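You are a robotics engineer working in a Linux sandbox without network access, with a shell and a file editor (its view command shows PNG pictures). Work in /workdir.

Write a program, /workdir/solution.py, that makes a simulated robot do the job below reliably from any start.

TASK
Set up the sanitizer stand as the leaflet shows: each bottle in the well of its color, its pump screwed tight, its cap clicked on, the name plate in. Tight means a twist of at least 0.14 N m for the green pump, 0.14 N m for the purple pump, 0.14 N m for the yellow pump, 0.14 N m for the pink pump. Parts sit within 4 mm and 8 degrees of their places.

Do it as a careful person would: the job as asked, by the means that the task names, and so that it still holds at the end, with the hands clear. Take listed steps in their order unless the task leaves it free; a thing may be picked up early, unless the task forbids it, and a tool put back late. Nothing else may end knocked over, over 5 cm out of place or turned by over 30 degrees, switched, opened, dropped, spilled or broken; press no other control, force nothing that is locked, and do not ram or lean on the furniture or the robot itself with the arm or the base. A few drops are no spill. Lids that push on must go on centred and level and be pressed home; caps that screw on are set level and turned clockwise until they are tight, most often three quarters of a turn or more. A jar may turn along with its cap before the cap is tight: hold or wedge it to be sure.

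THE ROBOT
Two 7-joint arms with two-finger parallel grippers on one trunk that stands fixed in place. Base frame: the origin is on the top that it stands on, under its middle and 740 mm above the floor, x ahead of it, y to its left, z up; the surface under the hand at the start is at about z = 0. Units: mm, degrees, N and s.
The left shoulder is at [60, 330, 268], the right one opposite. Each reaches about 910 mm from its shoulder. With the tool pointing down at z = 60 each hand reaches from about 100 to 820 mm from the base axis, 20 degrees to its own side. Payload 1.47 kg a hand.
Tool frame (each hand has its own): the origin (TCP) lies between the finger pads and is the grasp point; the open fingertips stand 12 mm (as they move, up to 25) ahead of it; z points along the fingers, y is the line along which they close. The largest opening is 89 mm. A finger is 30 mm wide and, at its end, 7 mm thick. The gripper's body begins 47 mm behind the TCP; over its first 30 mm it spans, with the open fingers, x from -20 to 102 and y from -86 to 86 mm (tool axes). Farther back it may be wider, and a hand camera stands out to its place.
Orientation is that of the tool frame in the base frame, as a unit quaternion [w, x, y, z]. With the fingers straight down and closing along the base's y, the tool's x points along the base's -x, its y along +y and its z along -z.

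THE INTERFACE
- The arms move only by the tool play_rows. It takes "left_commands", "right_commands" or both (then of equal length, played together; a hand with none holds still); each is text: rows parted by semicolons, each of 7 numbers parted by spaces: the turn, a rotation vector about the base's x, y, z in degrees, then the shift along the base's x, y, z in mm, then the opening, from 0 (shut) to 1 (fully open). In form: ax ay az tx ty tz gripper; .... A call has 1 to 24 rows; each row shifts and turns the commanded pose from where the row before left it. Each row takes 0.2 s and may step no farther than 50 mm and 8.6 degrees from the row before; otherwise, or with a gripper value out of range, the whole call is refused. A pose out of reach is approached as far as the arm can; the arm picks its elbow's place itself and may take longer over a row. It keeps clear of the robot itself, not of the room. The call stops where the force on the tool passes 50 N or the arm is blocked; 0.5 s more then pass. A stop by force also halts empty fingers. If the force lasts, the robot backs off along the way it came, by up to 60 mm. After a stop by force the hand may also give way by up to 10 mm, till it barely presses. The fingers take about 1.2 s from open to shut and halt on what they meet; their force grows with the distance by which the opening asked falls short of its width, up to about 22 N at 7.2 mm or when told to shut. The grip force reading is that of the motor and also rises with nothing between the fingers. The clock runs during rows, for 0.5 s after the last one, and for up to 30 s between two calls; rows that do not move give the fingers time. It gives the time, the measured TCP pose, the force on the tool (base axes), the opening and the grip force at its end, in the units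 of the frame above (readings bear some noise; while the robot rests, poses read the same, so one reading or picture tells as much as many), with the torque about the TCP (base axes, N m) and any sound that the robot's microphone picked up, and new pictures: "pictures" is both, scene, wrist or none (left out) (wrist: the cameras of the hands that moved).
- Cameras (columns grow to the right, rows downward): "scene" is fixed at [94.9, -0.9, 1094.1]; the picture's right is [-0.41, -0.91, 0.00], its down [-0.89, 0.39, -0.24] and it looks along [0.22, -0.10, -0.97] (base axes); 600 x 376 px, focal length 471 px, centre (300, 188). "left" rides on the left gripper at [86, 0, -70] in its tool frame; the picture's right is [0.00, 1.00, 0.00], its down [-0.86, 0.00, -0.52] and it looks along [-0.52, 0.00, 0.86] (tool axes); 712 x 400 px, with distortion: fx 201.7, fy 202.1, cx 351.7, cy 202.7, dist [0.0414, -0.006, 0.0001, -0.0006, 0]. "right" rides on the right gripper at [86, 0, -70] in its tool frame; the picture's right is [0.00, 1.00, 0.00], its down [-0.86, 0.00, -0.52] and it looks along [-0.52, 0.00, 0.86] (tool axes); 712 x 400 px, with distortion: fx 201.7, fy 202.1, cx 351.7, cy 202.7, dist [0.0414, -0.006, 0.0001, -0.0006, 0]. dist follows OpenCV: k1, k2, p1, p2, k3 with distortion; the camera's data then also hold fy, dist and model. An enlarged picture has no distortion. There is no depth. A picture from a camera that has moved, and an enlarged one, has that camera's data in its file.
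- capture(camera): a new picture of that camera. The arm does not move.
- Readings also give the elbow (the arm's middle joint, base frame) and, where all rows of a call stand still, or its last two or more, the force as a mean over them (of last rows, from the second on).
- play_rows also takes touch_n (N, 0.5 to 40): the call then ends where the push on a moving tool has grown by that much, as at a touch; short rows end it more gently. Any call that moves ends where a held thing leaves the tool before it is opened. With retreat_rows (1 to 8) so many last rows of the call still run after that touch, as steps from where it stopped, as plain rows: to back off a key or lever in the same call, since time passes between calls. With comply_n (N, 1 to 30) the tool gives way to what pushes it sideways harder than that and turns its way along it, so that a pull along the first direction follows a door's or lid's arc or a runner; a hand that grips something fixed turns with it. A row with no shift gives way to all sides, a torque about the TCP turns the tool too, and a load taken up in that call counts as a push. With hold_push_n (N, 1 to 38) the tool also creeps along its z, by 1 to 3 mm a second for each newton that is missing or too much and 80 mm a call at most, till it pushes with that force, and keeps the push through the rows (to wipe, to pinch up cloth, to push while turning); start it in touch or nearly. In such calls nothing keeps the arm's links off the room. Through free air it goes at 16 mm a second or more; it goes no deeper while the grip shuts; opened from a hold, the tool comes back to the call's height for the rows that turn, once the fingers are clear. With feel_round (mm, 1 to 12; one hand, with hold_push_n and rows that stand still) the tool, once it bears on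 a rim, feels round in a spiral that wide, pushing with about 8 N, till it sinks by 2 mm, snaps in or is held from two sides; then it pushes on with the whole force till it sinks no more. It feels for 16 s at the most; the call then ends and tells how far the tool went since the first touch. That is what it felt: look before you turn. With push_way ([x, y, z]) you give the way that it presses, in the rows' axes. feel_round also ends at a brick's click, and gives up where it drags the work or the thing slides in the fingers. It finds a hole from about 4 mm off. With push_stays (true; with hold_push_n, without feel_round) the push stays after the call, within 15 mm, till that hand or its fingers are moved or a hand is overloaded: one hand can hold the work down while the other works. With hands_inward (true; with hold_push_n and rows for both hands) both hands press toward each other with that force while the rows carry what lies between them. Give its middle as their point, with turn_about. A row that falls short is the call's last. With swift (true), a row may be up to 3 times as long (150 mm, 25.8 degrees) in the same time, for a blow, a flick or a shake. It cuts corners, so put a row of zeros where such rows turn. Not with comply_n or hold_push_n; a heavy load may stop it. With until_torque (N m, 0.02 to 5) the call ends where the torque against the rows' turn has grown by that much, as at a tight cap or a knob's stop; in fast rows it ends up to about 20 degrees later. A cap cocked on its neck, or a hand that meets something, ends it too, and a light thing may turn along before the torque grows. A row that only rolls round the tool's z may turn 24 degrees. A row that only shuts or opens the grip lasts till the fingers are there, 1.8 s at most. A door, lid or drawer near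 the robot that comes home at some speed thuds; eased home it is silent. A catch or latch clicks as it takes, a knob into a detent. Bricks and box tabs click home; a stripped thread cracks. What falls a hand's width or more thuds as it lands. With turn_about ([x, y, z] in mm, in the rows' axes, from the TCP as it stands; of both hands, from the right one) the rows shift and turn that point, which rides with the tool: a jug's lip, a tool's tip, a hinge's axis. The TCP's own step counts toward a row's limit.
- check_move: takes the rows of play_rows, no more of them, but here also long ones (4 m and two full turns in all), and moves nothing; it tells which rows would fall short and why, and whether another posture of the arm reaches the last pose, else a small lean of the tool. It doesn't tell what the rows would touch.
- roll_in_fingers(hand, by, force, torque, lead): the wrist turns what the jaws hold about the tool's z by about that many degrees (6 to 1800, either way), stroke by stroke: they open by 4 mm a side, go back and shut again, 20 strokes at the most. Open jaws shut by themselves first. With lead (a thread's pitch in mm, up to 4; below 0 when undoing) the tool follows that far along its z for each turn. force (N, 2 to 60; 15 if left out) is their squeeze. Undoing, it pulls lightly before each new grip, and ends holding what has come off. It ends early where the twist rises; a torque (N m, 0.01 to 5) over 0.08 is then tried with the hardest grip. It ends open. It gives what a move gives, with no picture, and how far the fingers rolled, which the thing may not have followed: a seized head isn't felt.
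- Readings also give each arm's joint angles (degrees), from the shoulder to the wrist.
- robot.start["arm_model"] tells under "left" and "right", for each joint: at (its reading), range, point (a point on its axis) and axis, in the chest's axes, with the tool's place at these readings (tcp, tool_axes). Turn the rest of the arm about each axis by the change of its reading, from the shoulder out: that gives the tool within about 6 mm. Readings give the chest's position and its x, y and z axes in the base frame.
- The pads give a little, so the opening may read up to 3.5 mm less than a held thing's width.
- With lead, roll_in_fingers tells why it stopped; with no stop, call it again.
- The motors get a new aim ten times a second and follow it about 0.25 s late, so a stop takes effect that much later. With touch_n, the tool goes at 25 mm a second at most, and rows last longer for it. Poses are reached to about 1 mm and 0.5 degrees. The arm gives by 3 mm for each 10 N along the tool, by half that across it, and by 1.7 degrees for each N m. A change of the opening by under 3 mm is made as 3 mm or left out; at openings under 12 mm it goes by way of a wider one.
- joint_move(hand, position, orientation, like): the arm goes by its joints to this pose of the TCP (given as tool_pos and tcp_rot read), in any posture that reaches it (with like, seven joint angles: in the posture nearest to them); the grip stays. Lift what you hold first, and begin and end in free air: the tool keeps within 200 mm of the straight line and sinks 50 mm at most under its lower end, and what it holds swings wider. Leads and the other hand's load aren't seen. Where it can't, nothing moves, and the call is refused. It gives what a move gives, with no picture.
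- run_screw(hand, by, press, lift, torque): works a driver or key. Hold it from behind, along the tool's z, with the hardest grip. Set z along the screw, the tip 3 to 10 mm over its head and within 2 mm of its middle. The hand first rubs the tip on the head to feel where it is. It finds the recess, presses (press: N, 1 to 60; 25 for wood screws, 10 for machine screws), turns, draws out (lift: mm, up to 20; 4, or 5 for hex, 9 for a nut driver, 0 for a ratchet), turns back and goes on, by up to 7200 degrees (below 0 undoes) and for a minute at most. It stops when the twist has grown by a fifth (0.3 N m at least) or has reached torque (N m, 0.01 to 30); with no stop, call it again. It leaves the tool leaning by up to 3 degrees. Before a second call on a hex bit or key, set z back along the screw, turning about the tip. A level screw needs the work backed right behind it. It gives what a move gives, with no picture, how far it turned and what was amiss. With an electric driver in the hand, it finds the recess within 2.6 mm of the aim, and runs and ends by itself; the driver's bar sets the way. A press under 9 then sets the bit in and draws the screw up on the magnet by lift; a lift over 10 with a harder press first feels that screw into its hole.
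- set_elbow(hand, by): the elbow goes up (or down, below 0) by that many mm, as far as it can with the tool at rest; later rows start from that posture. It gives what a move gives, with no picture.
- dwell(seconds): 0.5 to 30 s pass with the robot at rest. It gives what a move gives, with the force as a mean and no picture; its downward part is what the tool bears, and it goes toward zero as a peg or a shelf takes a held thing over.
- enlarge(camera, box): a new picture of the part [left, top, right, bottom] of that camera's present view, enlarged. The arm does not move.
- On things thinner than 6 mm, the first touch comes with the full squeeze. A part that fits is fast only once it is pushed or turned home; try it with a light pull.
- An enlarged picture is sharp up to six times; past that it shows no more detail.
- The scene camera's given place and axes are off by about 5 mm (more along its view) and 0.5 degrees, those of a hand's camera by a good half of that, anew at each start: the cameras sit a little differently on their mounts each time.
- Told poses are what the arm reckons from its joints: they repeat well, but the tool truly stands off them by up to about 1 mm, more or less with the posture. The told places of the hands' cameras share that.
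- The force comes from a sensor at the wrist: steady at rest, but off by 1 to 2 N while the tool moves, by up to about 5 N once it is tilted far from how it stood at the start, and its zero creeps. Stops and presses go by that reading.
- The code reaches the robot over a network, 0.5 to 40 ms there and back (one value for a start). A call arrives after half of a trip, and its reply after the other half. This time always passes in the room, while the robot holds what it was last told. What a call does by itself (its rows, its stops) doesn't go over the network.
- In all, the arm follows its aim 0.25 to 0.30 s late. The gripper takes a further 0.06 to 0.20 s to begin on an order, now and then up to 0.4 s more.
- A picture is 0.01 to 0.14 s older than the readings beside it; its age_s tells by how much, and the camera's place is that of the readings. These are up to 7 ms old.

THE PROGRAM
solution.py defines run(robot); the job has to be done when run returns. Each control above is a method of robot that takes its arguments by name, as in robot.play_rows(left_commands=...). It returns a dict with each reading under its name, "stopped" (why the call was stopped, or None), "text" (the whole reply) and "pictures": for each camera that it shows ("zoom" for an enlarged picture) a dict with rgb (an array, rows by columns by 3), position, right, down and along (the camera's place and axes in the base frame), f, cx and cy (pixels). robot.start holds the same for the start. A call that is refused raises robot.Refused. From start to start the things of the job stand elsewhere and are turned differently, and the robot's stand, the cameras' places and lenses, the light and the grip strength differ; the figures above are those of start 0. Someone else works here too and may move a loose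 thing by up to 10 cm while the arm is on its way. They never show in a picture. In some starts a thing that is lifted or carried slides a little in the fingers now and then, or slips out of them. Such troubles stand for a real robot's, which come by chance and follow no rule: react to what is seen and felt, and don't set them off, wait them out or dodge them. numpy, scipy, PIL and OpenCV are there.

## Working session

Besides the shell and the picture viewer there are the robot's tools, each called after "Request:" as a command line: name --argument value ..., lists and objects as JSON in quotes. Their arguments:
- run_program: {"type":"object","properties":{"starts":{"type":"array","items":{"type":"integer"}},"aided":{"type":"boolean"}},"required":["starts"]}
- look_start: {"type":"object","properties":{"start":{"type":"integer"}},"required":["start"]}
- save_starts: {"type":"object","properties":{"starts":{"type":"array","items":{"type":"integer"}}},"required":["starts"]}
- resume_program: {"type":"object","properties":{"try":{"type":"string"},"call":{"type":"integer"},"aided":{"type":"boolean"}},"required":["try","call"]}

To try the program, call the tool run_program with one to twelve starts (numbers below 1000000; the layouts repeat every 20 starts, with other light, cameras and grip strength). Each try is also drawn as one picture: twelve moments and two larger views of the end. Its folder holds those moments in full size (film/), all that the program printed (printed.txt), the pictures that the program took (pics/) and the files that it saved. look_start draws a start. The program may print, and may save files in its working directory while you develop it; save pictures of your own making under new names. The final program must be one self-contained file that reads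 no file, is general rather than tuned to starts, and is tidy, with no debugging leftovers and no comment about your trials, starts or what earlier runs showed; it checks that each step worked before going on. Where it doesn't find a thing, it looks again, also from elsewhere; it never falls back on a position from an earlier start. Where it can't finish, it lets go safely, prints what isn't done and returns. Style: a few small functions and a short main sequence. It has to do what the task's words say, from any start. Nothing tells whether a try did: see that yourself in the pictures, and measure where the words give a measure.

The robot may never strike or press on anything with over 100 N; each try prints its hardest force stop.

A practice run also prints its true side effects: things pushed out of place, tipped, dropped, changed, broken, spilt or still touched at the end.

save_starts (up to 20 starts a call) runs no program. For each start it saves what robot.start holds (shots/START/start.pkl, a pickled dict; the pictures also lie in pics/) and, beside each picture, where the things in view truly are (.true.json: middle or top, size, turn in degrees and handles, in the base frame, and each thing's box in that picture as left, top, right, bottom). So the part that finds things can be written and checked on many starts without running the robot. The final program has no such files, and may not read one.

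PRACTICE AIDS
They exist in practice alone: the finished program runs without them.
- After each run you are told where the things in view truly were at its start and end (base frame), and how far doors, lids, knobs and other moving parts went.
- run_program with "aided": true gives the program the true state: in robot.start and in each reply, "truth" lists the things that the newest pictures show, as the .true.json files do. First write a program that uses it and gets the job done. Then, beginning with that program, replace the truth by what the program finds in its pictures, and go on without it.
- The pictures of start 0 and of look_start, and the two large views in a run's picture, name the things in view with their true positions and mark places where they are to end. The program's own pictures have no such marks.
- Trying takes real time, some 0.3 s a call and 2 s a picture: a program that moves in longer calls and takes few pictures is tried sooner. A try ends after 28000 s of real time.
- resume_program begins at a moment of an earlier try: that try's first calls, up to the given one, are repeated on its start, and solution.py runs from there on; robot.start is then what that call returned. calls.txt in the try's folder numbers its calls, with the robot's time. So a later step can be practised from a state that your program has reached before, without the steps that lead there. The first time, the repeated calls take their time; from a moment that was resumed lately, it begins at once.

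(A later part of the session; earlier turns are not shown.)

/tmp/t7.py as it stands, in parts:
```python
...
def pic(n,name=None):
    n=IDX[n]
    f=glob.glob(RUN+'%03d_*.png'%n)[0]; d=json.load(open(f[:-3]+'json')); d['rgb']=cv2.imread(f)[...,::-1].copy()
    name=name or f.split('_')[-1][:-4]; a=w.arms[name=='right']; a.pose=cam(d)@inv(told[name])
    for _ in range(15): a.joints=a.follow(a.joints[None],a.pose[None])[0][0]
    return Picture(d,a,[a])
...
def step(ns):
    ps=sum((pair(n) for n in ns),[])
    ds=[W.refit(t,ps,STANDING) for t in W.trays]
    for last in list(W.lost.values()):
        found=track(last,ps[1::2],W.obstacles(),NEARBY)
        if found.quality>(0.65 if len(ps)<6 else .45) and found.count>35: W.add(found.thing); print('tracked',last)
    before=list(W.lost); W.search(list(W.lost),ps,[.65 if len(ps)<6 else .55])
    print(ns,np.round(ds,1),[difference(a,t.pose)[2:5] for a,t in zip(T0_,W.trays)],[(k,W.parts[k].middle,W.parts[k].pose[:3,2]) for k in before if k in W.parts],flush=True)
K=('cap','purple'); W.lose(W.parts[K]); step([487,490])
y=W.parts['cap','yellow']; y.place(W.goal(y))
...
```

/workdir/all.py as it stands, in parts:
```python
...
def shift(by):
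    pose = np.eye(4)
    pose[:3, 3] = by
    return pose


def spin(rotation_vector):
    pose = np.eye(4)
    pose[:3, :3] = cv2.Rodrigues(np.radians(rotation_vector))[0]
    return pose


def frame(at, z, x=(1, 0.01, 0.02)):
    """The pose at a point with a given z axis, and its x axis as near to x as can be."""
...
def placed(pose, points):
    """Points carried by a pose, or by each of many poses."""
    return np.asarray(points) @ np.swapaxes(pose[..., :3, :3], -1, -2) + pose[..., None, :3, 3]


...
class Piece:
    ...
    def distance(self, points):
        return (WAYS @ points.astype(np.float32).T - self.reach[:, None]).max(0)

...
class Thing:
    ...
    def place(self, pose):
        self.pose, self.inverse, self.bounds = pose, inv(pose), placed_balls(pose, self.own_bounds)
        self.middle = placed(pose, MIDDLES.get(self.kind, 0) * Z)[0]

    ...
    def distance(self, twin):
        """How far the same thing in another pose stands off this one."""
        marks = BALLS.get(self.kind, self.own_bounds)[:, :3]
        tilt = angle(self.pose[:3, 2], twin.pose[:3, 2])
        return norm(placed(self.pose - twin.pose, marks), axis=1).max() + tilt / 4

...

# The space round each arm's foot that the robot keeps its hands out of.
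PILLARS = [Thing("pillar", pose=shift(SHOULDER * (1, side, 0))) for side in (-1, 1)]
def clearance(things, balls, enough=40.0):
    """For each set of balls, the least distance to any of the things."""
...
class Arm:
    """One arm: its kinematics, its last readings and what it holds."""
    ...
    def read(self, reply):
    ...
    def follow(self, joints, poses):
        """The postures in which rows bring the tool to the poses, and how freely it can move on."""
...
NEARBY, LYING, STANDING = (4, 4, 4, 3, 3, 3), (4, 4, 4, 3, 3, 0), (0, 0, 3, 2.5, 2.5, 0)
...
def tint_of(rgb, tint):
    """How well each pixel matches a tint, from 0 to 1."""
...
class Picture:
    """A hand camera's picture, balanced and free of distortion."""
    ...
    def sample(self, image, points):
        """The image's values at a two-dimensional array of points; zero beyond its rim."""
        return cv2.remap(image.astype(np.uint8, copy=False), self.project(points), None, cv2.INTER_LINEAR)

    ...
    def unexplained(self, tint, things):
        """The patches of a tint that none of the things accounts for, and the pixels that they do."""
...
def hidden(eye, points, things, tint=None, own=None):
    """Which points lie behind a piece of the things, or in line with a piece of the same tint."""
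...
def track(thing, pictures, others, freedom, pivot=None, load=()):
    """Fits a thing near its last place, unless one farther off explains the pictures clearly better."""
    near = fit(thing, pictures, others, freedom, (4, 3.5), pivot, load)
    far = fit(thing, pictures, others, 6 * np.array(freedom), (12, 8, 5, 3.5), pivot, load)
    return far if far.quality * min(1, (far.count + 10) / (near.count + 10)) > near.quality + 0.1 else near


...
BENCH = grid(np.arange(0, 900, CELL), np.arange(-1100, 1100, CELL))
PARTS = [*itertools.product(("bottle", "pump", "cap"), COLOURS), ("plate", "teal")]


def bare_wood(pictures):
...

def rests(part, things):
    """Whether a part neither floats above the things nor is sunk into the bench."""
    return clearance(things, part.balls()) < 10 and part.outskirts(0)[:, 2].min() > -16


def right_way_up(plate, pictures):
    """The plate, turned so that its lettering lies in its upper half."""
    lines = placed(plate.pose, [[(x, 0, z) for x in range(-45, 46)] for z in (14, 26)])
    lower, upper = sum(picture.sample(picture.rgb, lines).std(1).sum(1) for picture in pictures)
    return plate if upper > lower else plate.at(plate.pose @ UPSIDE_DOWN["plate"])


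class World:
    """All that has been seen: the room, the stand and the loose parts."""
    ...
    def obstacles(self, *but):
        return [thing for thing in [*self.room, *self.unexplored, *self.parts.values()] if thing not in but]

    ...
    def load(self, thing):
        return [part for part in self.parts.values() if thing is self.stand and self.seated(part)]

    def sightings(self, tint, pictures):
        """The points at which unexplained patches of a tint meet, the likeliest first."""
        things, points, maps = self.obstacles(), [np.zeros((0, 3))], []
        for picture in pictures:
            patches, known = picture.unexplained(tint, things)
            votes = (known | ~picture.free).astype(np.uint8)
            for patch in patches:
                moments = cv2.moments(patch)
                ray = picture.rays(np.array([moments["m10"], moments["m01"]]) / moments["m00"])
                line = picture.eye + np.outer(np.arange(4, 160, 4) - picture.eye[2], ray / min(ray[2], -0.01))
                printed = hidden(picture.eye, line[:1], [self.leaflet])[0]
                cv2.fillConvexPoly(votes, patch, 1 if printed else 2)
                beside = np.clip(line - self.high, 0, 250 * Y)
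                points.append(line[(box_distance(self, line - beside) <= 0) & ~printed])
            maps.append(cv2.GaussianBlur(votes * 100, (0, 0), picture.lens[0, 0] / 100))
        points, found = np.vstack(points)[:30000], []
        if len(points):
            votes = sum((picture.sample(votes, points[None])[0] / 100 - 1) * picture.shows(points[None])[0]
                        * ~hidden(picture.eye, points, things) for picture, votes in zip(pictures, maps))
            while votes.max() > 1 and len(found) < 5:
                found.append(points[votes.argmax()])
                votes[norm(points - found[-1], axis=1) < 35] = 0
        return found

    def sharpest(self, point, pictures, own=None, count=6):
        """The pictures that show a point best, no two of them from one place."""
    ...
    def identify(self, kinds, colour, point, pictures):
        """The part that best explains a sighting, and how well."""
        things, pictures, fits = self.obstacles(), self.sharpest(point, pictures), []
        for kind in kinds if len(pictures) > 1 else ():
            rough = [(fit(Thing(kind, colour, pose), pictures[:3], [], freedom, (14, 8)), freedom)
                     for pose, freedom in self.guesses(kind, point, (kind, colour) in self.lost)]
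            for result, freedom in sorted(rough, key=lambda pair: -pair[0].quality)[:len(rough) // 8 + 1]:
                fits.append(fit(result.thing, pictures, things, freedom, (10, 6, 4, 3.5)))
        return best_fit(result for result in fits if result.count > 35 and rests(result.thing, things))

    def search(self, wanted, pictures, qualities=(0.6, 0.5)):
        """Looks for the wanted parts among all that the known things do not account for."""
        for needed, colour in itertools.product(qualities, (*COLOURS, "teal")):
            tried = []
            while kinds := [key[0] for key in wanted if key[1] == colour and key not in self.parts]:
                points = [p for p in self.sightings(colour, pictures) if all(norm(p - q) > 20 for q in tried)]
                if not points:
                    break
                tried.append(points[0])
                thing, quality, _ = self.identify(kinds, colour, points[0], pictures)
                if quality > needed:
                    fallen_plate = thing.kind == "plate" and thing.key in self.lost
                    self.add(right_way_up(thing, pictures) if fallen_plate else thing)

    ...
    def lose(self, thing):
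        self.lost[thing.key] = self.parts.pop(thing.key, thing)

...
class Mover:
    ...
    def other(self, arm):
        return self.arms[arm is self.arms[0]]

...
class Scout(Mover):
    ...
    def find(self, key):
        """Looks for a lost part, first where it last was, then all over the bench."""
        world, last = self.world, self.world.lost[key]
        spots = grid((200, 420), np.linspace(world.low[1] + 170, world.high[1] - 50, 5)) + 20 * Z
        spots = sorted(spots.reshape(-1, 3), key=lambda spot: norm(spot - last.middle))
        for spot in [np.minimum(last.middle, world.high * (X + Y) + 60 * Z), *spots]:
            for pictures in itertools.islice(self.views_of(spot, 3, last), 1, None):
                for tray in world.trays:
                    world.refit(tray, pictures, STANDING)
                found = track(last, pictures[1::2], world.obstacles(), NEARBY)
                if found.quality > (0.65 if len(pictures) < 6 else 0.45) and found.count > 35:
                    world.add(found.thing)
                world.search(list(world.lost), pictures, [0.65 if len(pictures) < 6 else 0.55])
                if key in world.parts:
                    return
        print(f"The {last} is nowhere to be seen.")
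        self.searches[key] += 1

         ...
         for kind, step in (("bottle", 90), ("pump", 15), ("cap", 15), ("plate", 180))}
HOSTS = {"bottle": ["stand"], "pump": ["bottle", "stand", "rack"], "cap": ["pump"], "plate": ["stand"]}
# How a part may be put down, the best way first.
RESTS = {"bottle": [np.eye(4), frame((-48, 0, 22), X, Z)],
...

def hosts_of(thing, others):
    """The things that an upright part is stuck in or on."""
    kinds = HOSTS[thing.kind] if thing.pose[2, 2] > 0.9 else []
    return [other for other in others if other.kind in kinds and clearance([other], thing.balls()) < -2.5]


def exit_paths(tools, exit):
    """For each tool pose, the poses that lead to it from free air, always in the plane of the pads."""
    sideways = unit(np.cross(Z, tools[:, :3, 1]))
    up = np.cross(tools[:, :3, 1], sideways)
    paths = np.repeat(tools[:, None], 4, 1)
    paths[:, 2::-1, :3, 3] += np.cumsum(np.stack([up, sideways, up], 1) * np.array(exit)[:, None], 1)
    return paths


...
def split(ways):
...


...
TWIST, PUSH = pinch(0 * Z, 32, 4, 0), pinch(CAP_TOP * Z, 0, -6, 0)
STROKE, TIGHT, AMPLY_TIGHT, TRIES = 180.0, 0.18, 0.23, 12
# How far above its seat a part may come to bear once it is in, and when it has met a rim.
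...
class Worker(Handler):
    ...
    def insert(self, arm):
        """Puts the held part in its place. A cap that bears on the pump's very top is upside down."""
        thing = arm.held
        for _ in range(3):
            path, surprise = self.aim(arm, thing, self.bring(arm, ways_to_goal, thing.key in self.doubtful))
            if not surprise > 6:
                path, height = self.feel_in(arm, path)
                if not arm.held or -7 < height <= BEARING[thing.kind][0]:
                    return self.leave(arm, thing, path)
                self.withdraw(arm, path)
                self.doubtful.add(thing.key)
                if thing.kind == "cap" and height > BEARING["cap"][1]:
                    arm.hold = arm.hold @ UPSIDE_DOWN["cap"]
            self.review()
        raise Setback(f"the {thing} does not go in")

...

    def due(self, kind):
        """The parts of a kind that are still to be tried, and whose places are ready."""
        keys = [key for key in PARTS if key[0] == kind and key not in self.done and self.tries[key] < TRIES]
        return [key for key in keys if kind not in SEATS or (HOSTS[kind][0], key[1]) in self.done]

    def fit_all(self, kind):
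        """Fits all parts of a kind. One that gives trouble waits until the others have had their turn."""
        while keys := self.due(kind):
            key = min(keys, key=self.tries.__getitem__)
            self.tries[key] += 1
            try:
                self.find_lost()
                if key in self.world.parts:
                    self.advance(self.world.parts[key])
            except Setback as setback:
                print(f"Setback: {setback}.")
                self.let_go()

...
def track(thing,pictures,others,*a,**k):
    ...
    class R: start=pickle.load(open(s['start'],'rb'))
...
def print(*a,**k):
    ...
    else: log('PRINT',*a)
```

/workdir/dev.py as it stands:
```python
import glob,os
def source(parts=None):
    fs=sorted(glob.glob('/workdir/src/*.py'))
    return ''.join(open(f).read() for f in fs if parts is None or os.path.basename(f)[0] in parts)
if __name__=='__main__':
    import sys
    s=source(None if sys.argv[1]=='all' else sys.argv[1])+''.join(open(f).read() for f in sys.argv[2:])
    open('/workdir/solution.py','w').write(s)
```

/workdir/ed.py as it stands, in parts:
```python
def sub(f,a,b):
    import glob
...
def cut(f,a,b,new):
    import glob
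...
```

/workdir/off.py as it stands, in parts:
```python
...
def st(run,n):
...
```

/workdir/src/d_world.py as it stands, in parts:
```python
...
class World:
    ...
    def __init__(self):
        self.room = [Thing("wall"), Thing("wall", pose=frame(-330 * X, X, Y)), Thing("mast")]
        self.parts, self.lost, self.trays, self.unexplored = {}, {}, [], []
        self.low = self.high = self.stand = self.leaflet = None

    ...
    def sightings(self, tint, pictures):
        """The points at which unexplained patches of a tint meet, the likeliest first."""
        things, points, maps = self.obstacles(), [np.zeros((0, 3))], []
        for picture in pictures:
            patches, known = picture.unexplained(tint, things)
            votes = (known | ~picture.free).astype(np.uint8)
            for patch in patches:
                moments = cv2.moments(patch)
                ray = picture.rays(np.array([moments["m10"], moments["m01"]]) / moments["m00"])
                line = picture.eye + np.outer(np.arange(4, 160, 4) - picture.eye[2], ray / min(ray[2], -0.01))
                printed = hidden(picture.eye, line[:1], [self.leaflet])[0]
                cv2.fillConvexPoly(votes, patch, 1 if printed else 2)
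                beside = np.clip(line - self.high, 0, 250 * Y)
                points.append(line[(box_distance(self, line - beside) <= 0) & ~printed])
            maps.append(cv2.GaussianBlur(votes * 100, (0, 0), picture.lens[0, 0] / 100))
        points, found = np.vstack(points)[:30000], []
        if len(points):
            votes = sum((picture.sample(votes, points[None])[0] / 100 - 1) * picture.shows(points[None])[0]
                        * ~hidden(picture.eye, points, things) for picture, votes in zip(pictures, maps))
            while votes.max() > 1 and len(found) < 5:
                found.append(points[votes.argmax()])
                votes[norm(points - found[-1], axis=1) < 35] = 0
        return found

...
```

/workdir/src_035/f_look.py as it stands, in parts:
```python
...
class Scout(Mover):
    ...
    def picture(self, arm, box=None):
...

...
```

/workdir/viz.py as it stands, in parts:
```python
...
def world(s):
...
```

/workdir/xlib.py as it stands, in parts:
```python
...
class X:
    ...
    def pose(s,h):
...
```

```bash
cd /workdir && python3 - <<'E'
s=open('/tmp/t7.py').read()
s=s.replace("f=glob.glob(RUN+'%03d_*.png'%n)[0]","f=sorted(glob.glob(RUN+'*.png'))[n+2]")
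open('/tmp/t7.py','w').write(s)
E
OMP_NUM_THREADS=1 timeout 550 python3 /tmp/t7.py
```

```text
[487, 490] [ 4.1 10.2] [array([-1. , -1.3, -1.2]), array([ 0.1, -5.4,  8.4])] [(('cap', 'purple'), array([436.3,  20.1,  18. ]), array([0., 0., 1.]))]
{} 1.4513042607251179
[524, 527] [nan 9.9] [array([-1. , -1.3, -1.2]), array([-0.1,  3.6, 11.4])] [(('cap', 'pink'), array([202.4,  28.4,  18. ]), array([0., 0., 1.]))]
[524, 527, 530] [0.4 0.1] [array([-1.1, -1.2, -1.2]), array([-0.1,  3.6, 11.3])] []
[533, 536] [1.7 2.4] [array([-0.6, -1.2, -1.7]), array([0.2, 3.3, 9.8])] []
[533, 536, 540] [1.1 1.1] [array([-0.4, -1.2, -2.1]), array([0.1, 3.2, 8.9])] []
[543, 546] [2.7 9.3] [array([-1.3, -1.1, -2.4]), array([1.9, 2. , 4.5])] []
269 500 15742
wall [0. 0. 0.] 0.0
wall [-330.    0.    0.] 200.0
mast [0. 0. 0.] 200.0
wall [  -5. -585.   -5.] 200.0
wall [728. 644. 180.] 200.0
leaflet [536.  48.   0.] 79.7208480834961
rack [ 362.7 -263.4    0. ] 134.7833251953125
tray [360.4 360.1  -0. ] 193.46231079101562
stand [344.9  53.8  42. ] 36.936737060546875
green bottle [346.7 149.8  66. ] 114.178955078125
green cap [346.7 149.8 144.5] 159.87249755859375
green pump [346.7 149.8 117. ] 139.7990264892578
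purple bottle [345.5  85.8  66. ] 68.94534301757812
purple pump [345.5  85.8 117. ] 94.56542205810547
yellow cap [344.4  21.8 144.5] 113.98295593261719
yellow bottle [344.4  21.8  66. ] 55.458404541015625
yellow pump [344.4  21.8 117. ] 74.83721923828125
pink pump [343.2 -42.1 117. ] 94.47378540039062
pink bottle [343.2 -42.1  66. ] 68.85370635986328
teal plate [247.4 351.1  24.2] 200.0
pink cap [343.2 -42.1 144.5] 127.82270812988281
```

```bash
cd /workdir && cat > PC <<'E'
#!/usr/bin/env python3
# pictures by call number
import sys,glob,cv2,numpy as np
d=sorted(glob.glob('/workdir/runs/*'+sys.argv[1]))[-1]
IDX={int(l.split()[0]):i+3 for i,l in enumerate(l for l in open(d+'/calls.txt') if 'capture' in l or 'enlarge' in l)}
fs=sorted(glob.glob(d+'/pics/*.png'),key=lambda f:int(f.split('/')[-1].split('_')[0]))
ims=[]
for n in sys.argv[2:]:
    im=cv2.resize(cv2.imread(fs[IDX[int(n)]]),(445,250)); cv2.putText(im,n,(3,14),0,.5,(0,0,255)); ims.append(im)
while len(ims)%3: ims.append(ims[0]*0)
cv2.imwrite('/workdir/v/m.png',np.vstack([np.hstack(ims[i:i+3]) for i in range(0,len(ims),3)]))
E
chmod +x PC; ./PC 035_start2014 478 487 497 521 524 533 546 552 561 571 575 579
```

```text
(no output)
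```

View /workdir/v/m.png

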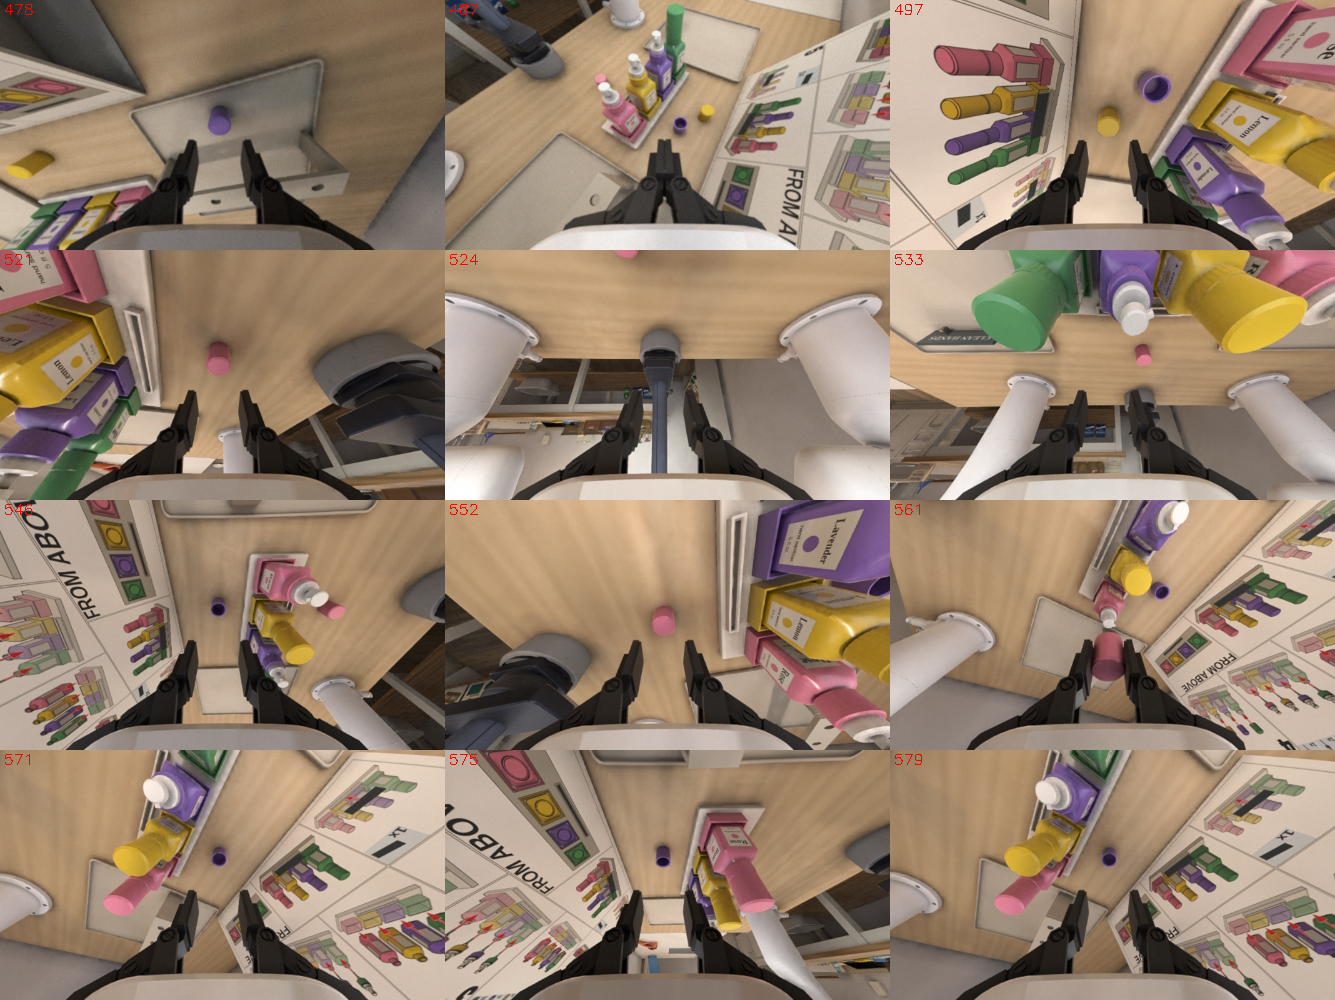

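```bash
cd /workdir && ./PC 035_start2014 490 536 540 543 643 648 657 664 670 677 683 696
```

```text
(no output)
```

View /workdir/v/m.png

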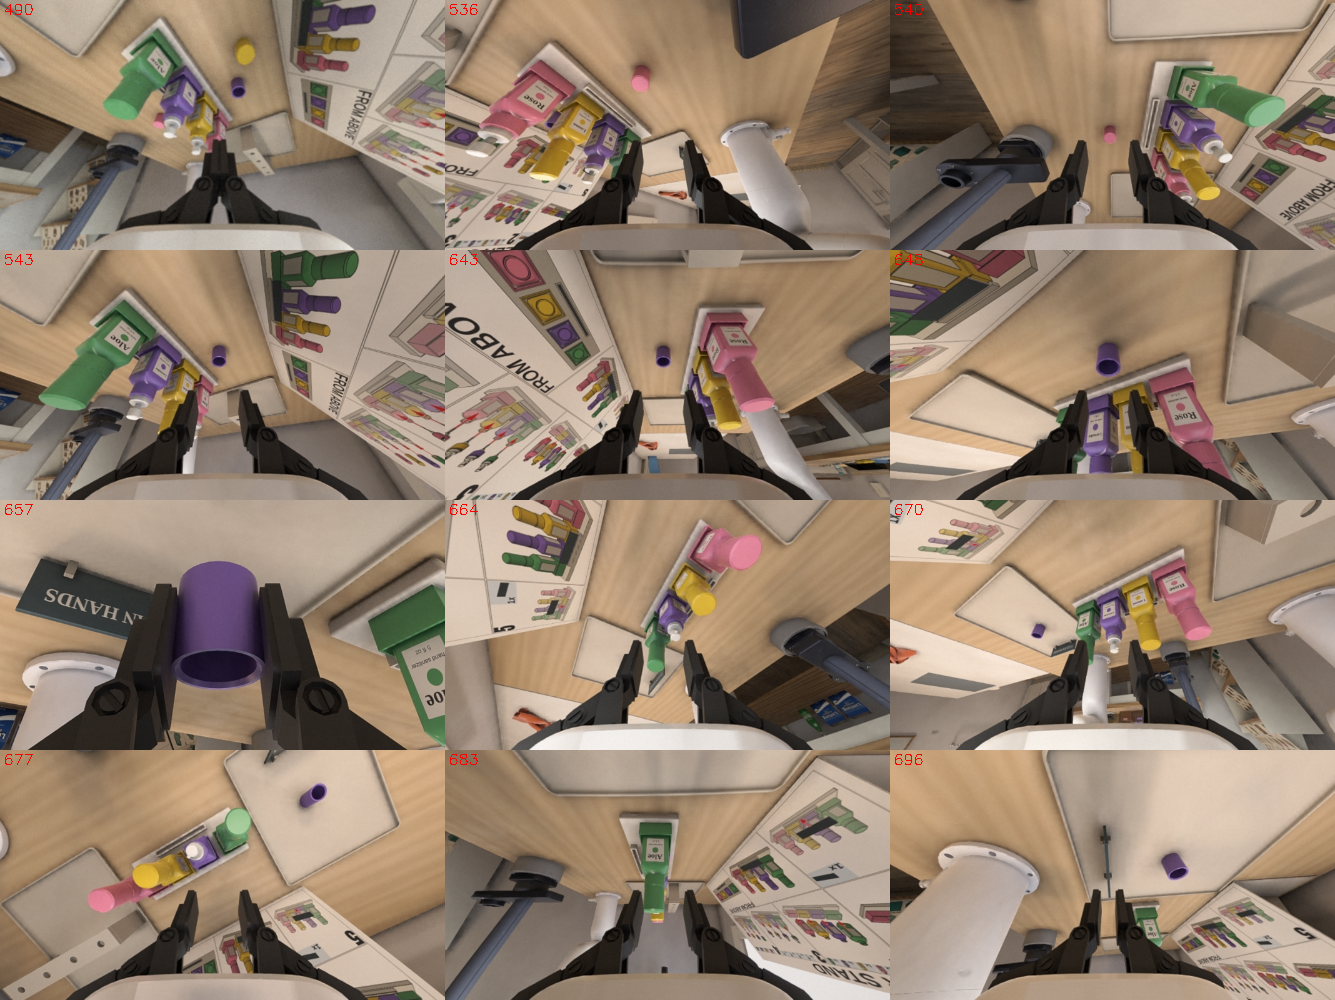

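```bash
cd /workdir && cat > rp.py <<'E'
# replay of a clean run's pictures: use(run); pic(call number)
exec(open('/workdir/off.py').read()); import json
def cam(d): return frame(d['position'],d['along'],d['right'])
class Replay:
    def __init__(s,run,w):
        s.d=f'/workdir/runs/{run}/'; s.w=w
        s.fs=sorted(glob.glob(s.d+'pics/*.png'),key=lambda f:int(f.split('/')[-1].split('_')[0]))
        s.idx={int(l.split()[0]):i+3 for i,l in enumerate(l for l in open(s.d+'calls.txt') if 'capture' in l or 'enlarge' in l)}
        s0=pickle.load(open(D['start'],'rb')); s.told={a.name:inv(Arm(a.name,s0).pose)@cam(s0['pictures'][a.name]) for a in w.arms}
    def pic(s,n,name=None):
        f=s.fs[s.idx[n]]; d=json.load(open(f[:-3]+'json')); d['rgb']=cv2.imread(f)[...,::-1].copy()
        name=name or f.split('_')[-1][:-4]; a=s.w.arms[name=='right']; a.pose=cam(d)@inv(s.told[name])
        for _ in range(15): a.joints=a.follow(a.joints[None],a.pose[None])[0][0]
        p=Picture(d,a,[a]); p.n=n; return p
    def pairs(s,*ns):
        out=[]
        for n in ns: p=s.pic(n); out+=[p,s.pic(n+1,p.arm.name)]
        return out
E
cat > /tmp/t8.py <<'E'
exec(open('/workdir/rp.py').read())
w=st('036_start2014',43); W=w.world; R=Replay('035_start2014',w); K=('plate','teal'); print(W.lost, W.parts.get(K) and W.parts[K].pose)
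_id=World.identify
def ident(s,k,c,pt,ps):
    r=_id(s,k,c,pt,ps); print('  ident',k,pt,[p.n for p in s.sharpest(pt,ps)],'q %.2f n %d'%r[1:],r.thing and (r.thing.middle,r.thing.pose[:3,2])); return r
World.identify=ident
if K in W.parts: W.lose(W.parts[K])
ps=[R.pic(n,'left') for n in (2,3)]+[R.pic(n,'right') for n in (5,6,10,11,12,14,15,16,18,19,20)]+[R.pic(n,'left') for n in (23,24,25,27,28,29,31,32,33)]
keep=W.lost.pop(K); print('survey'); W.search([K],ps); W.parts.pop(K,None); W.lost[K]=keep
ns=[n for n in R.idx if 44<n<70 and 'zoom' not in R.fs[R.idx[n]]]; print(ns)
for g in (ns[:2],ns[:3],ns[3:5],ns[3:6]):
    print(g); W.search([K],R.pairs(*g),[.99])
w=st('036_start2014',496); W=w.world; R.w=w; W.lose(W.parts[K])
for g in ([524,527],[524,527,530],[533,536],[533,536,540]):
    print(g); W.search([K],R.pairs(*g),[.99])
E
OMP_NUM_THREADS=1 timeout 570 python3 /tmp/t8.py
```

```text
{} [[ -0.   -1.    0.  247.4]
 [  1.   -0.   -0.  351.1]
 [  0.    0.    1.    4.2]
 [  0.    0.    0.    1. ]]
survey
  ident ['plate'] [ 88.2 291.8  12. ] [28, 32, 11] q 0.28 n 71 (array([ 97.1, 321.6,  20.1]), array([0., 0., 1.]))
  ident ['plate'] [111.9 319.4  16. ] [28, 32, 12, 16] q 0.13 n 144 (array([ 85.2, 296.4,  20. ]), array([-0.,  0.,  1.]))
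  ident ['plate'] [  97.4 -352.     4. ] [15, 19, 11, 33, 29] q 0.12 n 150 (array([  78.3, -378. ,   20.1]), array([-0., -0.,  1.]))
  ident ['plate'] [ 125.3 -326.1   28. ] [15, 19, 11, 33, 29] q 0.12 n 154 (array([ 105.2, -321.8,   20. ]), array([0., 0., 1.]))
  ident ['plate'] [122.4 286.1  36. ] [28, 32, 11, 16] q 0.13 n 122 (array([135.2, 321.1,  20. ]), array([ 0., -0.,  1.]))
  ident ['plate'] [ 88.2 291.8  12. ] [28, 32, 11] q 0.28 n 71 (array([ 97.1, 321.6,  20.1]), array([0., 0., 1.]))
  ident ['plate'] [111.9 319.4  16. ] [28, 32, 12, 16] q 0.13 n 144 (array([ 85.2, 296.4,  20. ]), array([-0.,  0.,  1.]))
  ident ['plate'] [  97.4 -352.     4. ] [15, 19, 11, 33, 29] q 0.12 n 150 (array([  78.3, -378. ,   20.1]), array([-0., -0.,  1.]))
  ident ['plate'] [ 125.3 -326.1   28. ] [15, 19, 11, 33, 29] q 0.12 n 154 (array([ 105.2, -321.8,   20. ]), array([0., 0., 1.]))
  ident ['plate'] [122.4 286.1  36. ] [28, 32, 11, 16] q 0.13 n 122 (array([135.2, 321.1,  20. ]), array([ 0., -0.,  1.]))
[46, 49, 53, 56, 60, 63, 69]
[46, 49]
  ident ['plate'] [   4.6 -102.1   40. ] [47] q 0.00 n 0 None
  ident ['plate'] [  40.5 -111.7   48. ] [47] q 0.00 n 0 None
  ident ['plate'] [  76.4 -121.3   56. ] [47] q 0.00 n 0 None
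  ident ['plate'] [ 112.4 -130.8   64. ] [47] q 0.00 n 0 None
  ident ['plate'] [ 148.3 -140.4   72. ] [47] q 0.00 n 0 None
[46, 49, 53]
  ident ['plate'] [   4.6 -102.1   40. ] [47] q 0.00 n 0 None
  ident ['plate'] [  40.5 -111.7   48. ] [47] q 0.00 n 0 None
  ident ['plate'] [  76.4 -121.3   56. ] [47] q 0.00 n 0 None
  ident ['plate'] [ 112.4 -130.8   64. ] [47] q 0.00 n 0 None
  ident ['plate'] [318.8  61.7 156. ] [53, 46] q 0.00 n 0 None
[56, 60]
[56, 60, 63]
  ident ['plate'] [49. -8. 56.] [63, 56] q 0.72 n 43 (array([ 46.4, -10.8,  53.2]), array([-0.3,  1. , -0. ]))
[524, 527]
  ident ['plate'] [ 31.9 -35.1  56. ] [528, 525] q 0.35 n 63 (array([ 41.4, -23.7,  76.7]), array([-0.,  0.,  1.]))
  ident ['plate'] [ 56.4 -21.1 120. ] [528, 524] q 0.34 n 43 (array([ 40.4, -21.7, 109.5]), array([0.8, 0.6, 0.1]))
  ident ['plate'] [47.5 -1.9  4. ] [525, 528] q 0.23 n 69 (array([ 37.7, -25. ,  18.8]), array([-0.9,  0.5, -0.1]))
  ident ['plate'] [ 67.9 -45.8 144. ] [528] q 0.00 n 0 None
  ident ['plate'] [48.4 -3.4 48. ] [525] q 0.00 n 0 None
[524, 527, 530]
  ident ['plate'] [ 74.7  -3.2 116. ] [525, 531, 528] q 0.28 n 100 (array([ 68.8,  -2.1, 102. ]), array([0.5, 0.2, 0.8]))
  ident ['plate'] [ 31.9 -35.1  56. ] [528, 525] q 0.35 n 63 (array([ 41.4, -23.7,  76.7]), array([-0.,  0.,  1.]))
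  ident ['plate'] [48.4 -3.4 48. ] [531, 525] q 0.32 n 56 (array([56.3,  1.1, 56.5]), array([-0.5,  0.8, -0.3]))
  ident ['plate'] [  71.4 -307.7    4. ] [531, 524] q 0.33 n 86 (array([  71.9, -305.8,    0.1]), array([0. , 0.9, 0.5]))
  ident ['plate'] [  84.2 -275.6   20. ] [531, 524] q 0.39 n 77 (array([  91.4, -279.8,   14. ]), array([ 0.9, -0. ,  0.5]))
[533, 536]
  ident ['plate'] [ 83.9  64.6 148. ] [537, 533] q 0.39 n 36 (array([ 63.4,  77.2, 136.2]), array([0.1, 0. , 1. ]))
  ident ['plate'] [245.1  50.9 152. ] [534, 536] q 0.00 n 0 None
  ident ['plate'] [331.7 121.8  44. ] [537, 533] q 0.00 n 0 None
  ident ['plate'] [336.1 134.2 108. ] [534, 536] q 0.00 n 0 None
  ident ['plate'] [ 70.2  14.7 116. ] [537] q 0.00 n 0 None
[533, 536, 540]
  ident ['plate'] [ 83.9  64.6 148. ] [537, 540, 533] q 0.41 n 76 (array([ 82.1,  54.4, 134.8]), array([ 1. , -0.1, -0.3]))
  ident ['plate'] [ 70.2  14.7 116. ] [537, 540] q 0.53 n 48 (array([ 67.2,  36.2, 109.7]), array([ 1. , -0.2,  0. ]))
  ident ['plate'] [245.1  50.9 152. ] [534, 536] q 0.00 n 0 None
  ident ['plate'] [337.3 119.   52. ] [541, 537, 533] q 0.48 n 39 (array([336.4, 108.4,  54.1]), array([ 0.6, -0. ,  0.8]))
  ident ['plate'] [  96.3 -323.4    4. ] [533, 540] q 0.19 n 76 (array([  65.2, -304.9,   20. ]), array([-0., -0.,  1.]))
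```

```bash
cd /workdir; cat > /tmp/t9.py <<'E'
exec(open('/workdir/rp.py').read())
w=st('036_start2014',43); W=w.world; R=Replay('035_start2014',w); K=('plate','teal'); P=W.parts.pop(K)
ps=[R.pic(n,'left') for n in (2,3,23,25,27,29,31,33)]
ims=[]
for p in ps:
    patches,known=p.unexplained('teal',W.obstacles()); im=p.rgb[...,::-1].copy(); cv2.drawContours(im,patches,-1,(0,0,255),1)
    pts=placed(P.pose,[[(x,0,z) for x in range(-55,56,5)] for z in (5,10,36)]); c=np.median(p.sample(p.rgb,pts).reshape(-1,3),0)
    print(p.n,c,cv2.cvtColor(np.float32([[c]]),cv2.COLOR_RGB2HSV)[0,0],tint_of(np.float32([[c]]),'teal'),len(patches))
    ims.append(cv2.resize(im,(445,250)))
cv2.imwrite('/workdir/v/m.png',np.vstack([np.hstack(ims[i:i+3]) for i in (2,5)]))
print([a.gains for a in w.arms])
E
OMP_NUM_THREADS=1 timeout 570 python3 /tmp/t9.py
```

```text
2 [0. 0. 0.] [0. 0. 0.] [[0.]] 3
3 [0. 0. 0.] [0. 0. 0.] [[0.]] 3
23 [0. 0. 0.] [0. 0. 0.] [[0.]] 2
25 [49. 55. 59.] [204.    0.2  59. ] [[0.8]] 11
27 [0. 0. 0.] [0. 0. 0.] [[0.]] 3
29 [50. 56. 61.] [207.3   0.2  61. ] [[0.8]] 8
31 [0. 0. 0.] [0. 0. 0.] [[0.]] 5
33 [55. 60. 62.] [197.1   0.1  62. ] [[0.5]] 10
[array([1. , 1.1, 1.2], dtype=float32), array([1. , 1.1, 1.1], dtype=float32)]
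```

View /workdir/v/m.png

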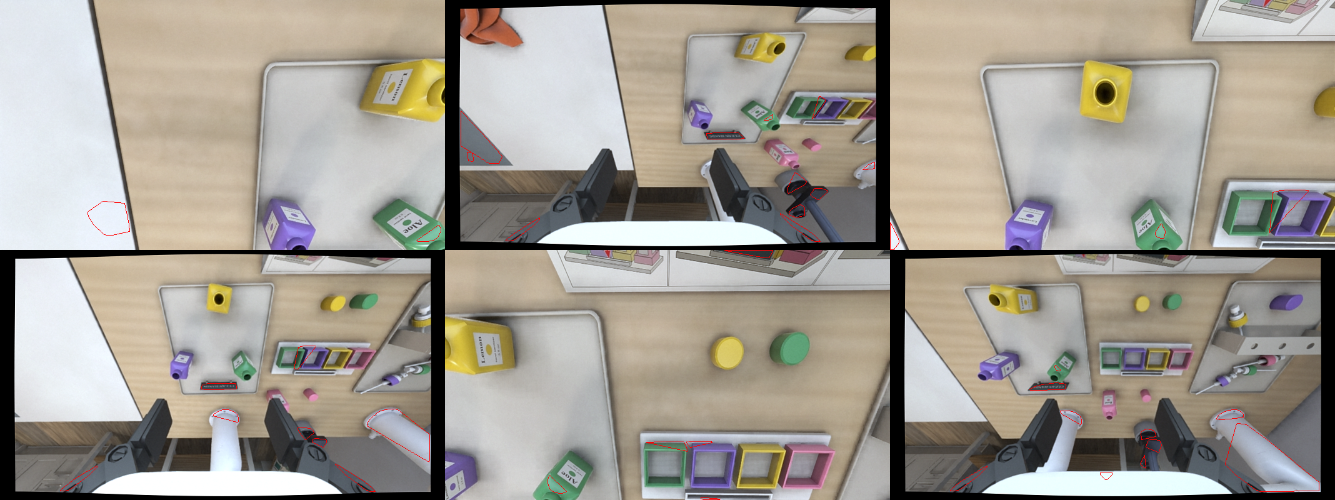

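```bash
cd /workdir && python3 - <<'E'
from ed import sub,cut
W='/workdir/src/d_world.py'
cut(W,"def rests(part, things):","def right_way_up",'''def hosts_of(part, others):
    """The things that an upright part is stuck in or on."""
    kinds = HOSTS[part.kind] if part.pose[2, 2] > 0.9 else []
    return [other for other in others if other.kind in kinds and clearance([other], part.balls()) < -2.5]


def credible(found, things):
    """Whether enough of a fitted part shows, and it neither floats above the things nor is sunk in one."""
    balls, hosts = found.thing.balls(), hosts_of(found.thing, things)
    solid = [thing for thing in things if thing not in hosts]
    return found.count > 35 and clearance(things, balls) < 10 and clearance(solid, balls) > -9


''')
sub(W,'''("plate", "teal")]
''','''("plate", "teal")]
HOSTS = {"bottle": ["stand"], "pump": ["bottle", "stand", "rack"], "cap": ["pump"], "plate": ["stand"]}
''')
sub('g','''HOSTS = {"bottle": ["stand"], "pump": ["bottle", "stand", "rack"], "cap": ["pump"], "plate": ["stand"]}
''','')
cut('g','def hosts_of','def exit_paths','')
sub(W,"if result.count > 35 and rests(result.thing, things))","if credible(result, things))")
sub(W,'''    def sightings(self, tint, pictures):
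        """The points at which unexplained patches of a tint meet, the likeliest first."""''','''    def sightings(self, tint, pictures):
        """Yields the points at which unexplained patches of a tint meet, the likeliest first."""''')
sub(W,'''        points, found = np.vstack(points)[:30000], []
''','''        points = np.vstack(points)[:30000]
''')
sub(W,'''            while votes.max() > 1 and len(found) < 5:
                found.append(points[votes.argmax()])
                votes[norm(points - found[-1], axis=1) < 35] = 0
        return found
''','''            while votes.max() > 1:
                yield (point := points[votes.argmax()])
                votes[norm(points - point, axis=1) < 35] = 0
''')
sub(W,"                if not points:\n","                if not points or len(tried) > 12:\n")
sub('f','''                found = track(last, pictures[1::2], world.obstacles(), NEARBY)
                if found.quality > (0.65 if len(pictures) < 6 else 0.45) and found.count > 35:
''','''                found = track(last, pictures[1::2], things := world.obstacles(), NEARBY)
                if found.quality > (0.65 if len(pictures) < 6 else 0.45) and credible(found, things):
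''')
sub('i',"STROKE, TIGHT, AMPLY_TIGHT, TRIES = 180.0, 0.18, 0.23, 12","STROKE, TIGHT, AMPLY_TIGHT = 180.0, 0.18, 0.23")
sub('i','''    def due(self, kind):''','''    def due(self, kind, tries):''')
sub('i',"self.tries[key] < TRIES]","self.tries[key] < tries]")
sub('i','''    def fit_all(self, kind):''','''    def fit_all(self, kind, tries):''')
sub('i',"self.due(kind):","self.due(kind, tries):")
sub('i','''        for _ in range(3):
            for kind in ("bottle", "pump", "cap", "plate"):
                worker.fit_all(kind)''','''        for tries in (12, 16, 20):
            for kind in ("bottle", "pump", "cap", "plate"):
                worker.fit_all(kind, tries)''')
E
grep -n "TRIES\|fit_all" *.py | grep -v "^all.py\|^solution" | cut -c1-150
sed -i 's/^for g in (\[524/for g in ([524/; s/print(.  ident.,k,pt/r.quality>.4 and print("  ident",k,pt/' /tmp/t8.py; OMP_NUM_THREADS=1 timeout 570 python3 /tmp/t8.py; grep -l "tray\|rack" runs/03[2-4]*/log.txt | head; grep -h "fit.*\(tray\|rack\)" runs/03[4-6]*/log.txt | head
```

```text
dry.py:32:    for kind in ("bottle","pump","cap","plate"): w.fit_all(kind)
dryd.py:45:    p0=t.pose.copy(); w.tries[key]=TRIES-6; w.fit_all(kind)
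x1.py:10:        w.fit_all(kind)
x1.py:11:    D['v']=1; w.fit_all('plate'); D['v']=0
{} [[ -0.   -1.    0.  247.4]
 [  1.   -0.   -0.  351.1]
 [  0.    0.    1.    4.2]
 [  0.    0.    0.    1. ]]
survey
  ident ['plate'] [252.8 353.8  32. ] [28, 24, 32, 12, 16, 20] q 0.85 n 281 (array([248.7, 350.7,  23.9]), array([-0., -0.,  1.]))
[46, 49, 53, 56, 60, 63, 69]
[46, 49]
[46, 49, 53]
[56, 60]
[56, 60, 63]
  ident ['plate'] [49. -8. 56.] [63, 56] q 0.50 n 56 (array([48.5, -8.9, 64.2]), array([ 0.6,  0.4, -0.7]))
[524, 527]
  ident ['plate'] [ 10.1  28.4 132. ] [528, 525] q 0.53 n 45 (array([ 29.9,  31.9, 141.3]), array([ 0.5, -0. ,  0.9]))
[524, 527, 530]
[533, 536]
[533, 536, 540]
  ident ['plate'] [ 83.9  64.6 148. ] [537, 540, 533] q 0.41 n 76 (array([ 82.1,  54.4, 134.8]), array([ 1. , -0.1, -0.3]))
  ident ['plate'] [ 70.2  14.7 116. ] [537, 540] q 0.40 n 46 (array([45.1, 28.1, 20. ]), array([-0.,  0.,  1.]))
```

```bash
cd /workdir && python3 - <<'E'
from ed import sub,cut
W='/workdir/src/d_world.py'
sub(W,'''Thing("wall", pose=frame(-330 * X, X, Y)), Thing("mast")]''','''Thing("wall", pose=frame(-330 * X, X, Y)), MAST_FOOT]''')
sub('b','''# The space round each arm's foot''','''MAST_FOOT = Thing("mast")
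# The space round each arm's foot''')
sub(W,'''                printed = hidden(picture.eye, line[:1], [self.leaflet])[0]
                cv2.fillConvexPoly(votes, patch, 1 if printed else 2)''','''                decoy = hidden(picture.eye, line[:1], [self.leaflet, MAST_FOOT, *PILLARS])[0]
                cv2.fillConvexPoly(votes, patch, 1 if decoy else 2)''')
sub(W,"<= 0) & ~printed])","<= 0) & ~decoy])")
for f,a,b in (('dry.py','w.fit_all(kind)','w.fit_all(kind,12)'),('dryd.py','TRIES-6; w.fit_all(kind)','6; w.fit_all(kind,12)')): sub('/workdir/'+f,a,b)
s=open('/tmp/t7.py').read()
s=s.replace("    ds=[W.refit","    print('   trays',[(round(r.quality,2),r.count,round(r.thing.distance(t),1)) for t in W.trays for r in [track(t,ps,W.obstacles(t),STANDING)]]); return\n    ds=[W.refit")
s=s[:s.index("K=('cap'")]+"for ns in ([487,490],[524,527],[524,527,530],[533,536],[533,536,540],[543,546],[571,575],[664,667],[670,674],[677,680],[683,686,689]): step(ns)\n"
open('/tmp/t7b.py','w').write(s)
E
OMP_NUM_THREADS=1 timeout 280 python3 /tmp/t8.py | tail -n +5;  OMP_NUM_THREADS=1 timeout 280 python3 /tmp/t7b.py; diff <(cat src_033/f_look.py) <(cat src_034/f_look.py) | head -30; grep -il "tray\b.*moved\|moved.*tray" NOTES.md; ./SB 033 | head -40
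```

```text
survey
  ident ['plate'] [252.8 353.8  32. ] [28, 24, 32, 12, 16, 20] q 0.85 n 281 (array([248.7, 350.7,  23.9]), array([-0., -0.,  1.]))
[46, 49, 53, 56, 60, 63, 69]
[46, 49]
[46, 49, 53]
[56, 60]
[56, 60, 63]
[524, 527]
  ident ['plate'] [ 10.1  28.4 132. ] [528, 525] q 0.53 n 45 (array([ 29.9,  31.9, 141.3]), array([ 0.5, -0. ,  0.9]))
[524, 527, 530]
  ident ['plate'] [ 10.1  28.4 132. ] [528, 525] q 0.53 n 45 (array([ 29.9,  31.9, 141.3]), array([ 0.5, -0. ,  0.9]))
[533, 536]
[533, 536, 540]
   trays [(np.float64(0.49), 357, np.float64(4.1)), (np.float64(0.67), 255, np.float64(10.2))]
   trays [(np.float64(0.0), 0, np.float64(0.0)), (np.float64(0.48), 223, np.float64(3.4))]
   trays [(np.float64(0.81), 28, np.float64(0.5)), (np.float64(0.48), 223, np.float64(3.4))]
   trays [(np.float64(0.5), 75, np.float64(3.4)), (np.float64(0.6), 279, np.float64(4.2))]
   trays [(np.float64(0.4), 168, np.float64(3.3)), (np.float64(0.52), 343, np.float64(4.2))]
   trays [(np.float64(0.46), 273, np.float64(1.4)), (np.float64(0.67), 146, np.float64(0.3))]
   trays [(np.float64(0.62), 236, np.float64(2.7)), (np.float64(0.59), 153, np.float64(8.0))]
   trays [(np.float64(0.61), 364, np.float64(1.1)), (np.float64(0.67), 208, np.float64(4.3))]
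   trays [(np.float64(0.77), 185, np.float64(4.2)), (np.float64(0.61), 452, np.float64(1.5))]
   trays [(np.float64(0.88), 175, np.float64(0.8)), (np.float64(0.68), 393, np.float64(1.4))]
   trays [(np.float64(0.67), 588, np.float64(8.7)), (np.float64(0.61), 357, np.float64(2.0))]
39a40,41
>         if own and own.kind == "plate":
>             costs += 10 * np.maximum(0, 0.5 - np.abs(unit(eyes - point) @ own.pose[:3, 1]))
81c83
<     def views_of(self, point, count):
---
>     def views_of(self, point, count, own=None):
87c89
<                 self.view(arms[0], point, pictures[::2])
---
>                 self.view(arms[0], point, pictures[::2], own)
100c102,104
<             for pictures in itertools.islice(self.views_of(spot, 3), 1, None):
---
>             for pictures in itertools.islice(self.views_of(spot, 3, last), 1, None):
>                 for tray in world.trays:
>                     world.refit(tray, pictures, STANDING)
102c106
<                 if found.quality > 0.65:
---
>                 if found.quality > (0.65 if len(pictures) < 6 else 0.45) and found.count > 35:
105,106d108
<                 if key not in world.parts and len(pictures) == 6 and found.quality > 0.45 and found.count > 40:
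<                     world.add(found.thing)
== 1001:  touches6: 0 lowerings: 13
== 1004: 496 take missed pink cap;519 take missed pink cap;538 take missed pink cap;554 take moved;569 take moved;582 take moved;595 take moved;608 take moved;621 take moved;642 take missed pink cap;661 take missed pink cap;675 take missed pink cap;694 take the left arm has no free way; touches6: 5 lowerings: 13
== 1005: 204 take moved;408 take moved;590 take missed pink cap;608 take missed pink cap; touches6: 3 lowerings: 21
== 1008: 593 insert the teal plate is not in its place; touches6: 0 lowerings: 15
== 1009: 484 take missed purple cap;588 insert the teal plate is not in its place;608 make_room noroom teal plate;614 make_room noroom teal plate;623 make_room noroom teal plate;629 make_room noroom teal plate;635 make_room noroom teal plate;641 make_room noroom teal plate;647 make_room noroom teal plate;653 make_room noroom teal plate;659 make_room noroom teal plate;665 make_room noroom teal plate;671 make_room noroom teal plate; touches6: 0 lowerings: 15
== 1013:  touches6: 0 lowerings: 19
== 1014: 297 take missed green pump;574 insert stopped in row 15 (left hand): the held thing left the tool;590 take moved; touches6: 0 lowerings: 19
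== 1015: 124 insert stopped in row 8 (left hand): the held thing left the tool;;307 take missed pink pump; touches6: 0 lowerings: 16
== 1016: 343 insert the yellow pump does not go in;368 take moved;477 take moved; touches6: 1 lowerings: 17
== 1017: 272 take moved; touches6: 1 lowerings: 15
== 1019: 396 insert stopped in row 10 (left hand): the held thing left the tool;564 take missed pink cap; touches6: 0 lowerings: 14
```

```bash
cd /workdir && sed -i "s/\[(round(r.quality,2),r.count,round(r.thing.distance(t),1)) for/['%.2f->%.2f n%d d%.1f'%(fit(t,ps,W.obstacles(t),[0]*6,[3.5]).quality,r.quality,r.count,r.thing.distance(t)) for/" /tmp/t7b.py && cat >> /tmp/t7b.py <<'E'
print('shifted')
for t in W.trays: t.place(shift((9,-7,0))@t.pose@spin(3*Z))
for ns in ([487,490],[543,546],[571,575],[664,667],[670,674],[677,680],[683,686,689]): step(ns)
E
OMP_NUM_THREADS=1 timeout 280 python3 /tmp/t7b.py
```

```text
   trays ['0.45->0.49 n357 d4.1', '0.28->0.67 n255 d10.2']
   trays ['0.00->0.00 n0 d0.0', '0.36->0.48 n223 d3.4']
   trays ['0.80->0.81 n28 d0.5', '0.36->0.48 n223 d3.4']
   trays ['0.38->0.50 n75 d3.4', '0.45->0.60 n279 d4.2']
   trays ['0.40->0.40 n168 d3.3', '0.42->0.52 n343 d4.2']
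   trays ['0.41->0.46 n273 d1.4', '0.67->0.67 n146 d0.3']
   trays ['0.56->0.62 n236 d2.7', '0.35->0.59 n153 d8.0']
   trays ['0.61->0.61 n364 d1.1', '0.51->0.67 n208 d4.3']
   trays ['0.66->0.77 n185 d4.2', '0.54->0.61 n452 d1.5']
   trays ['0.87->0.88 n175 d0.8', '0.59->0.68 n393 d1.4']
   trays ['0.54->0.67 n588 d8.7', '0.59->0.61 n357 d2.0']
shifted
   trays ['0.27->0.58 n349 d21.2', '0.11->0.67 n256 d27.6']
   trays ['0.38->0.37 n276 d2.5', '0.22->0.64 n126 d16.1']
   trays ['0.28->0.63 n229 d18.0', '0.22->0.61 n145 d18.2']
   trays ['0.38->0.71 n362 d18.5', '0.16->0.67 n213 d14.9']
   trays ['0.38->0.61 n73 d12.5', '0.27->0.63 n483 d18.6']
   trays ['0.00->0.00 n0 d0.0', '0.22->0.68 n412 d18.9']
   trays ['0.39->0.67 n590 d17.3', '0.21->0.64 n362 d14.4']
```

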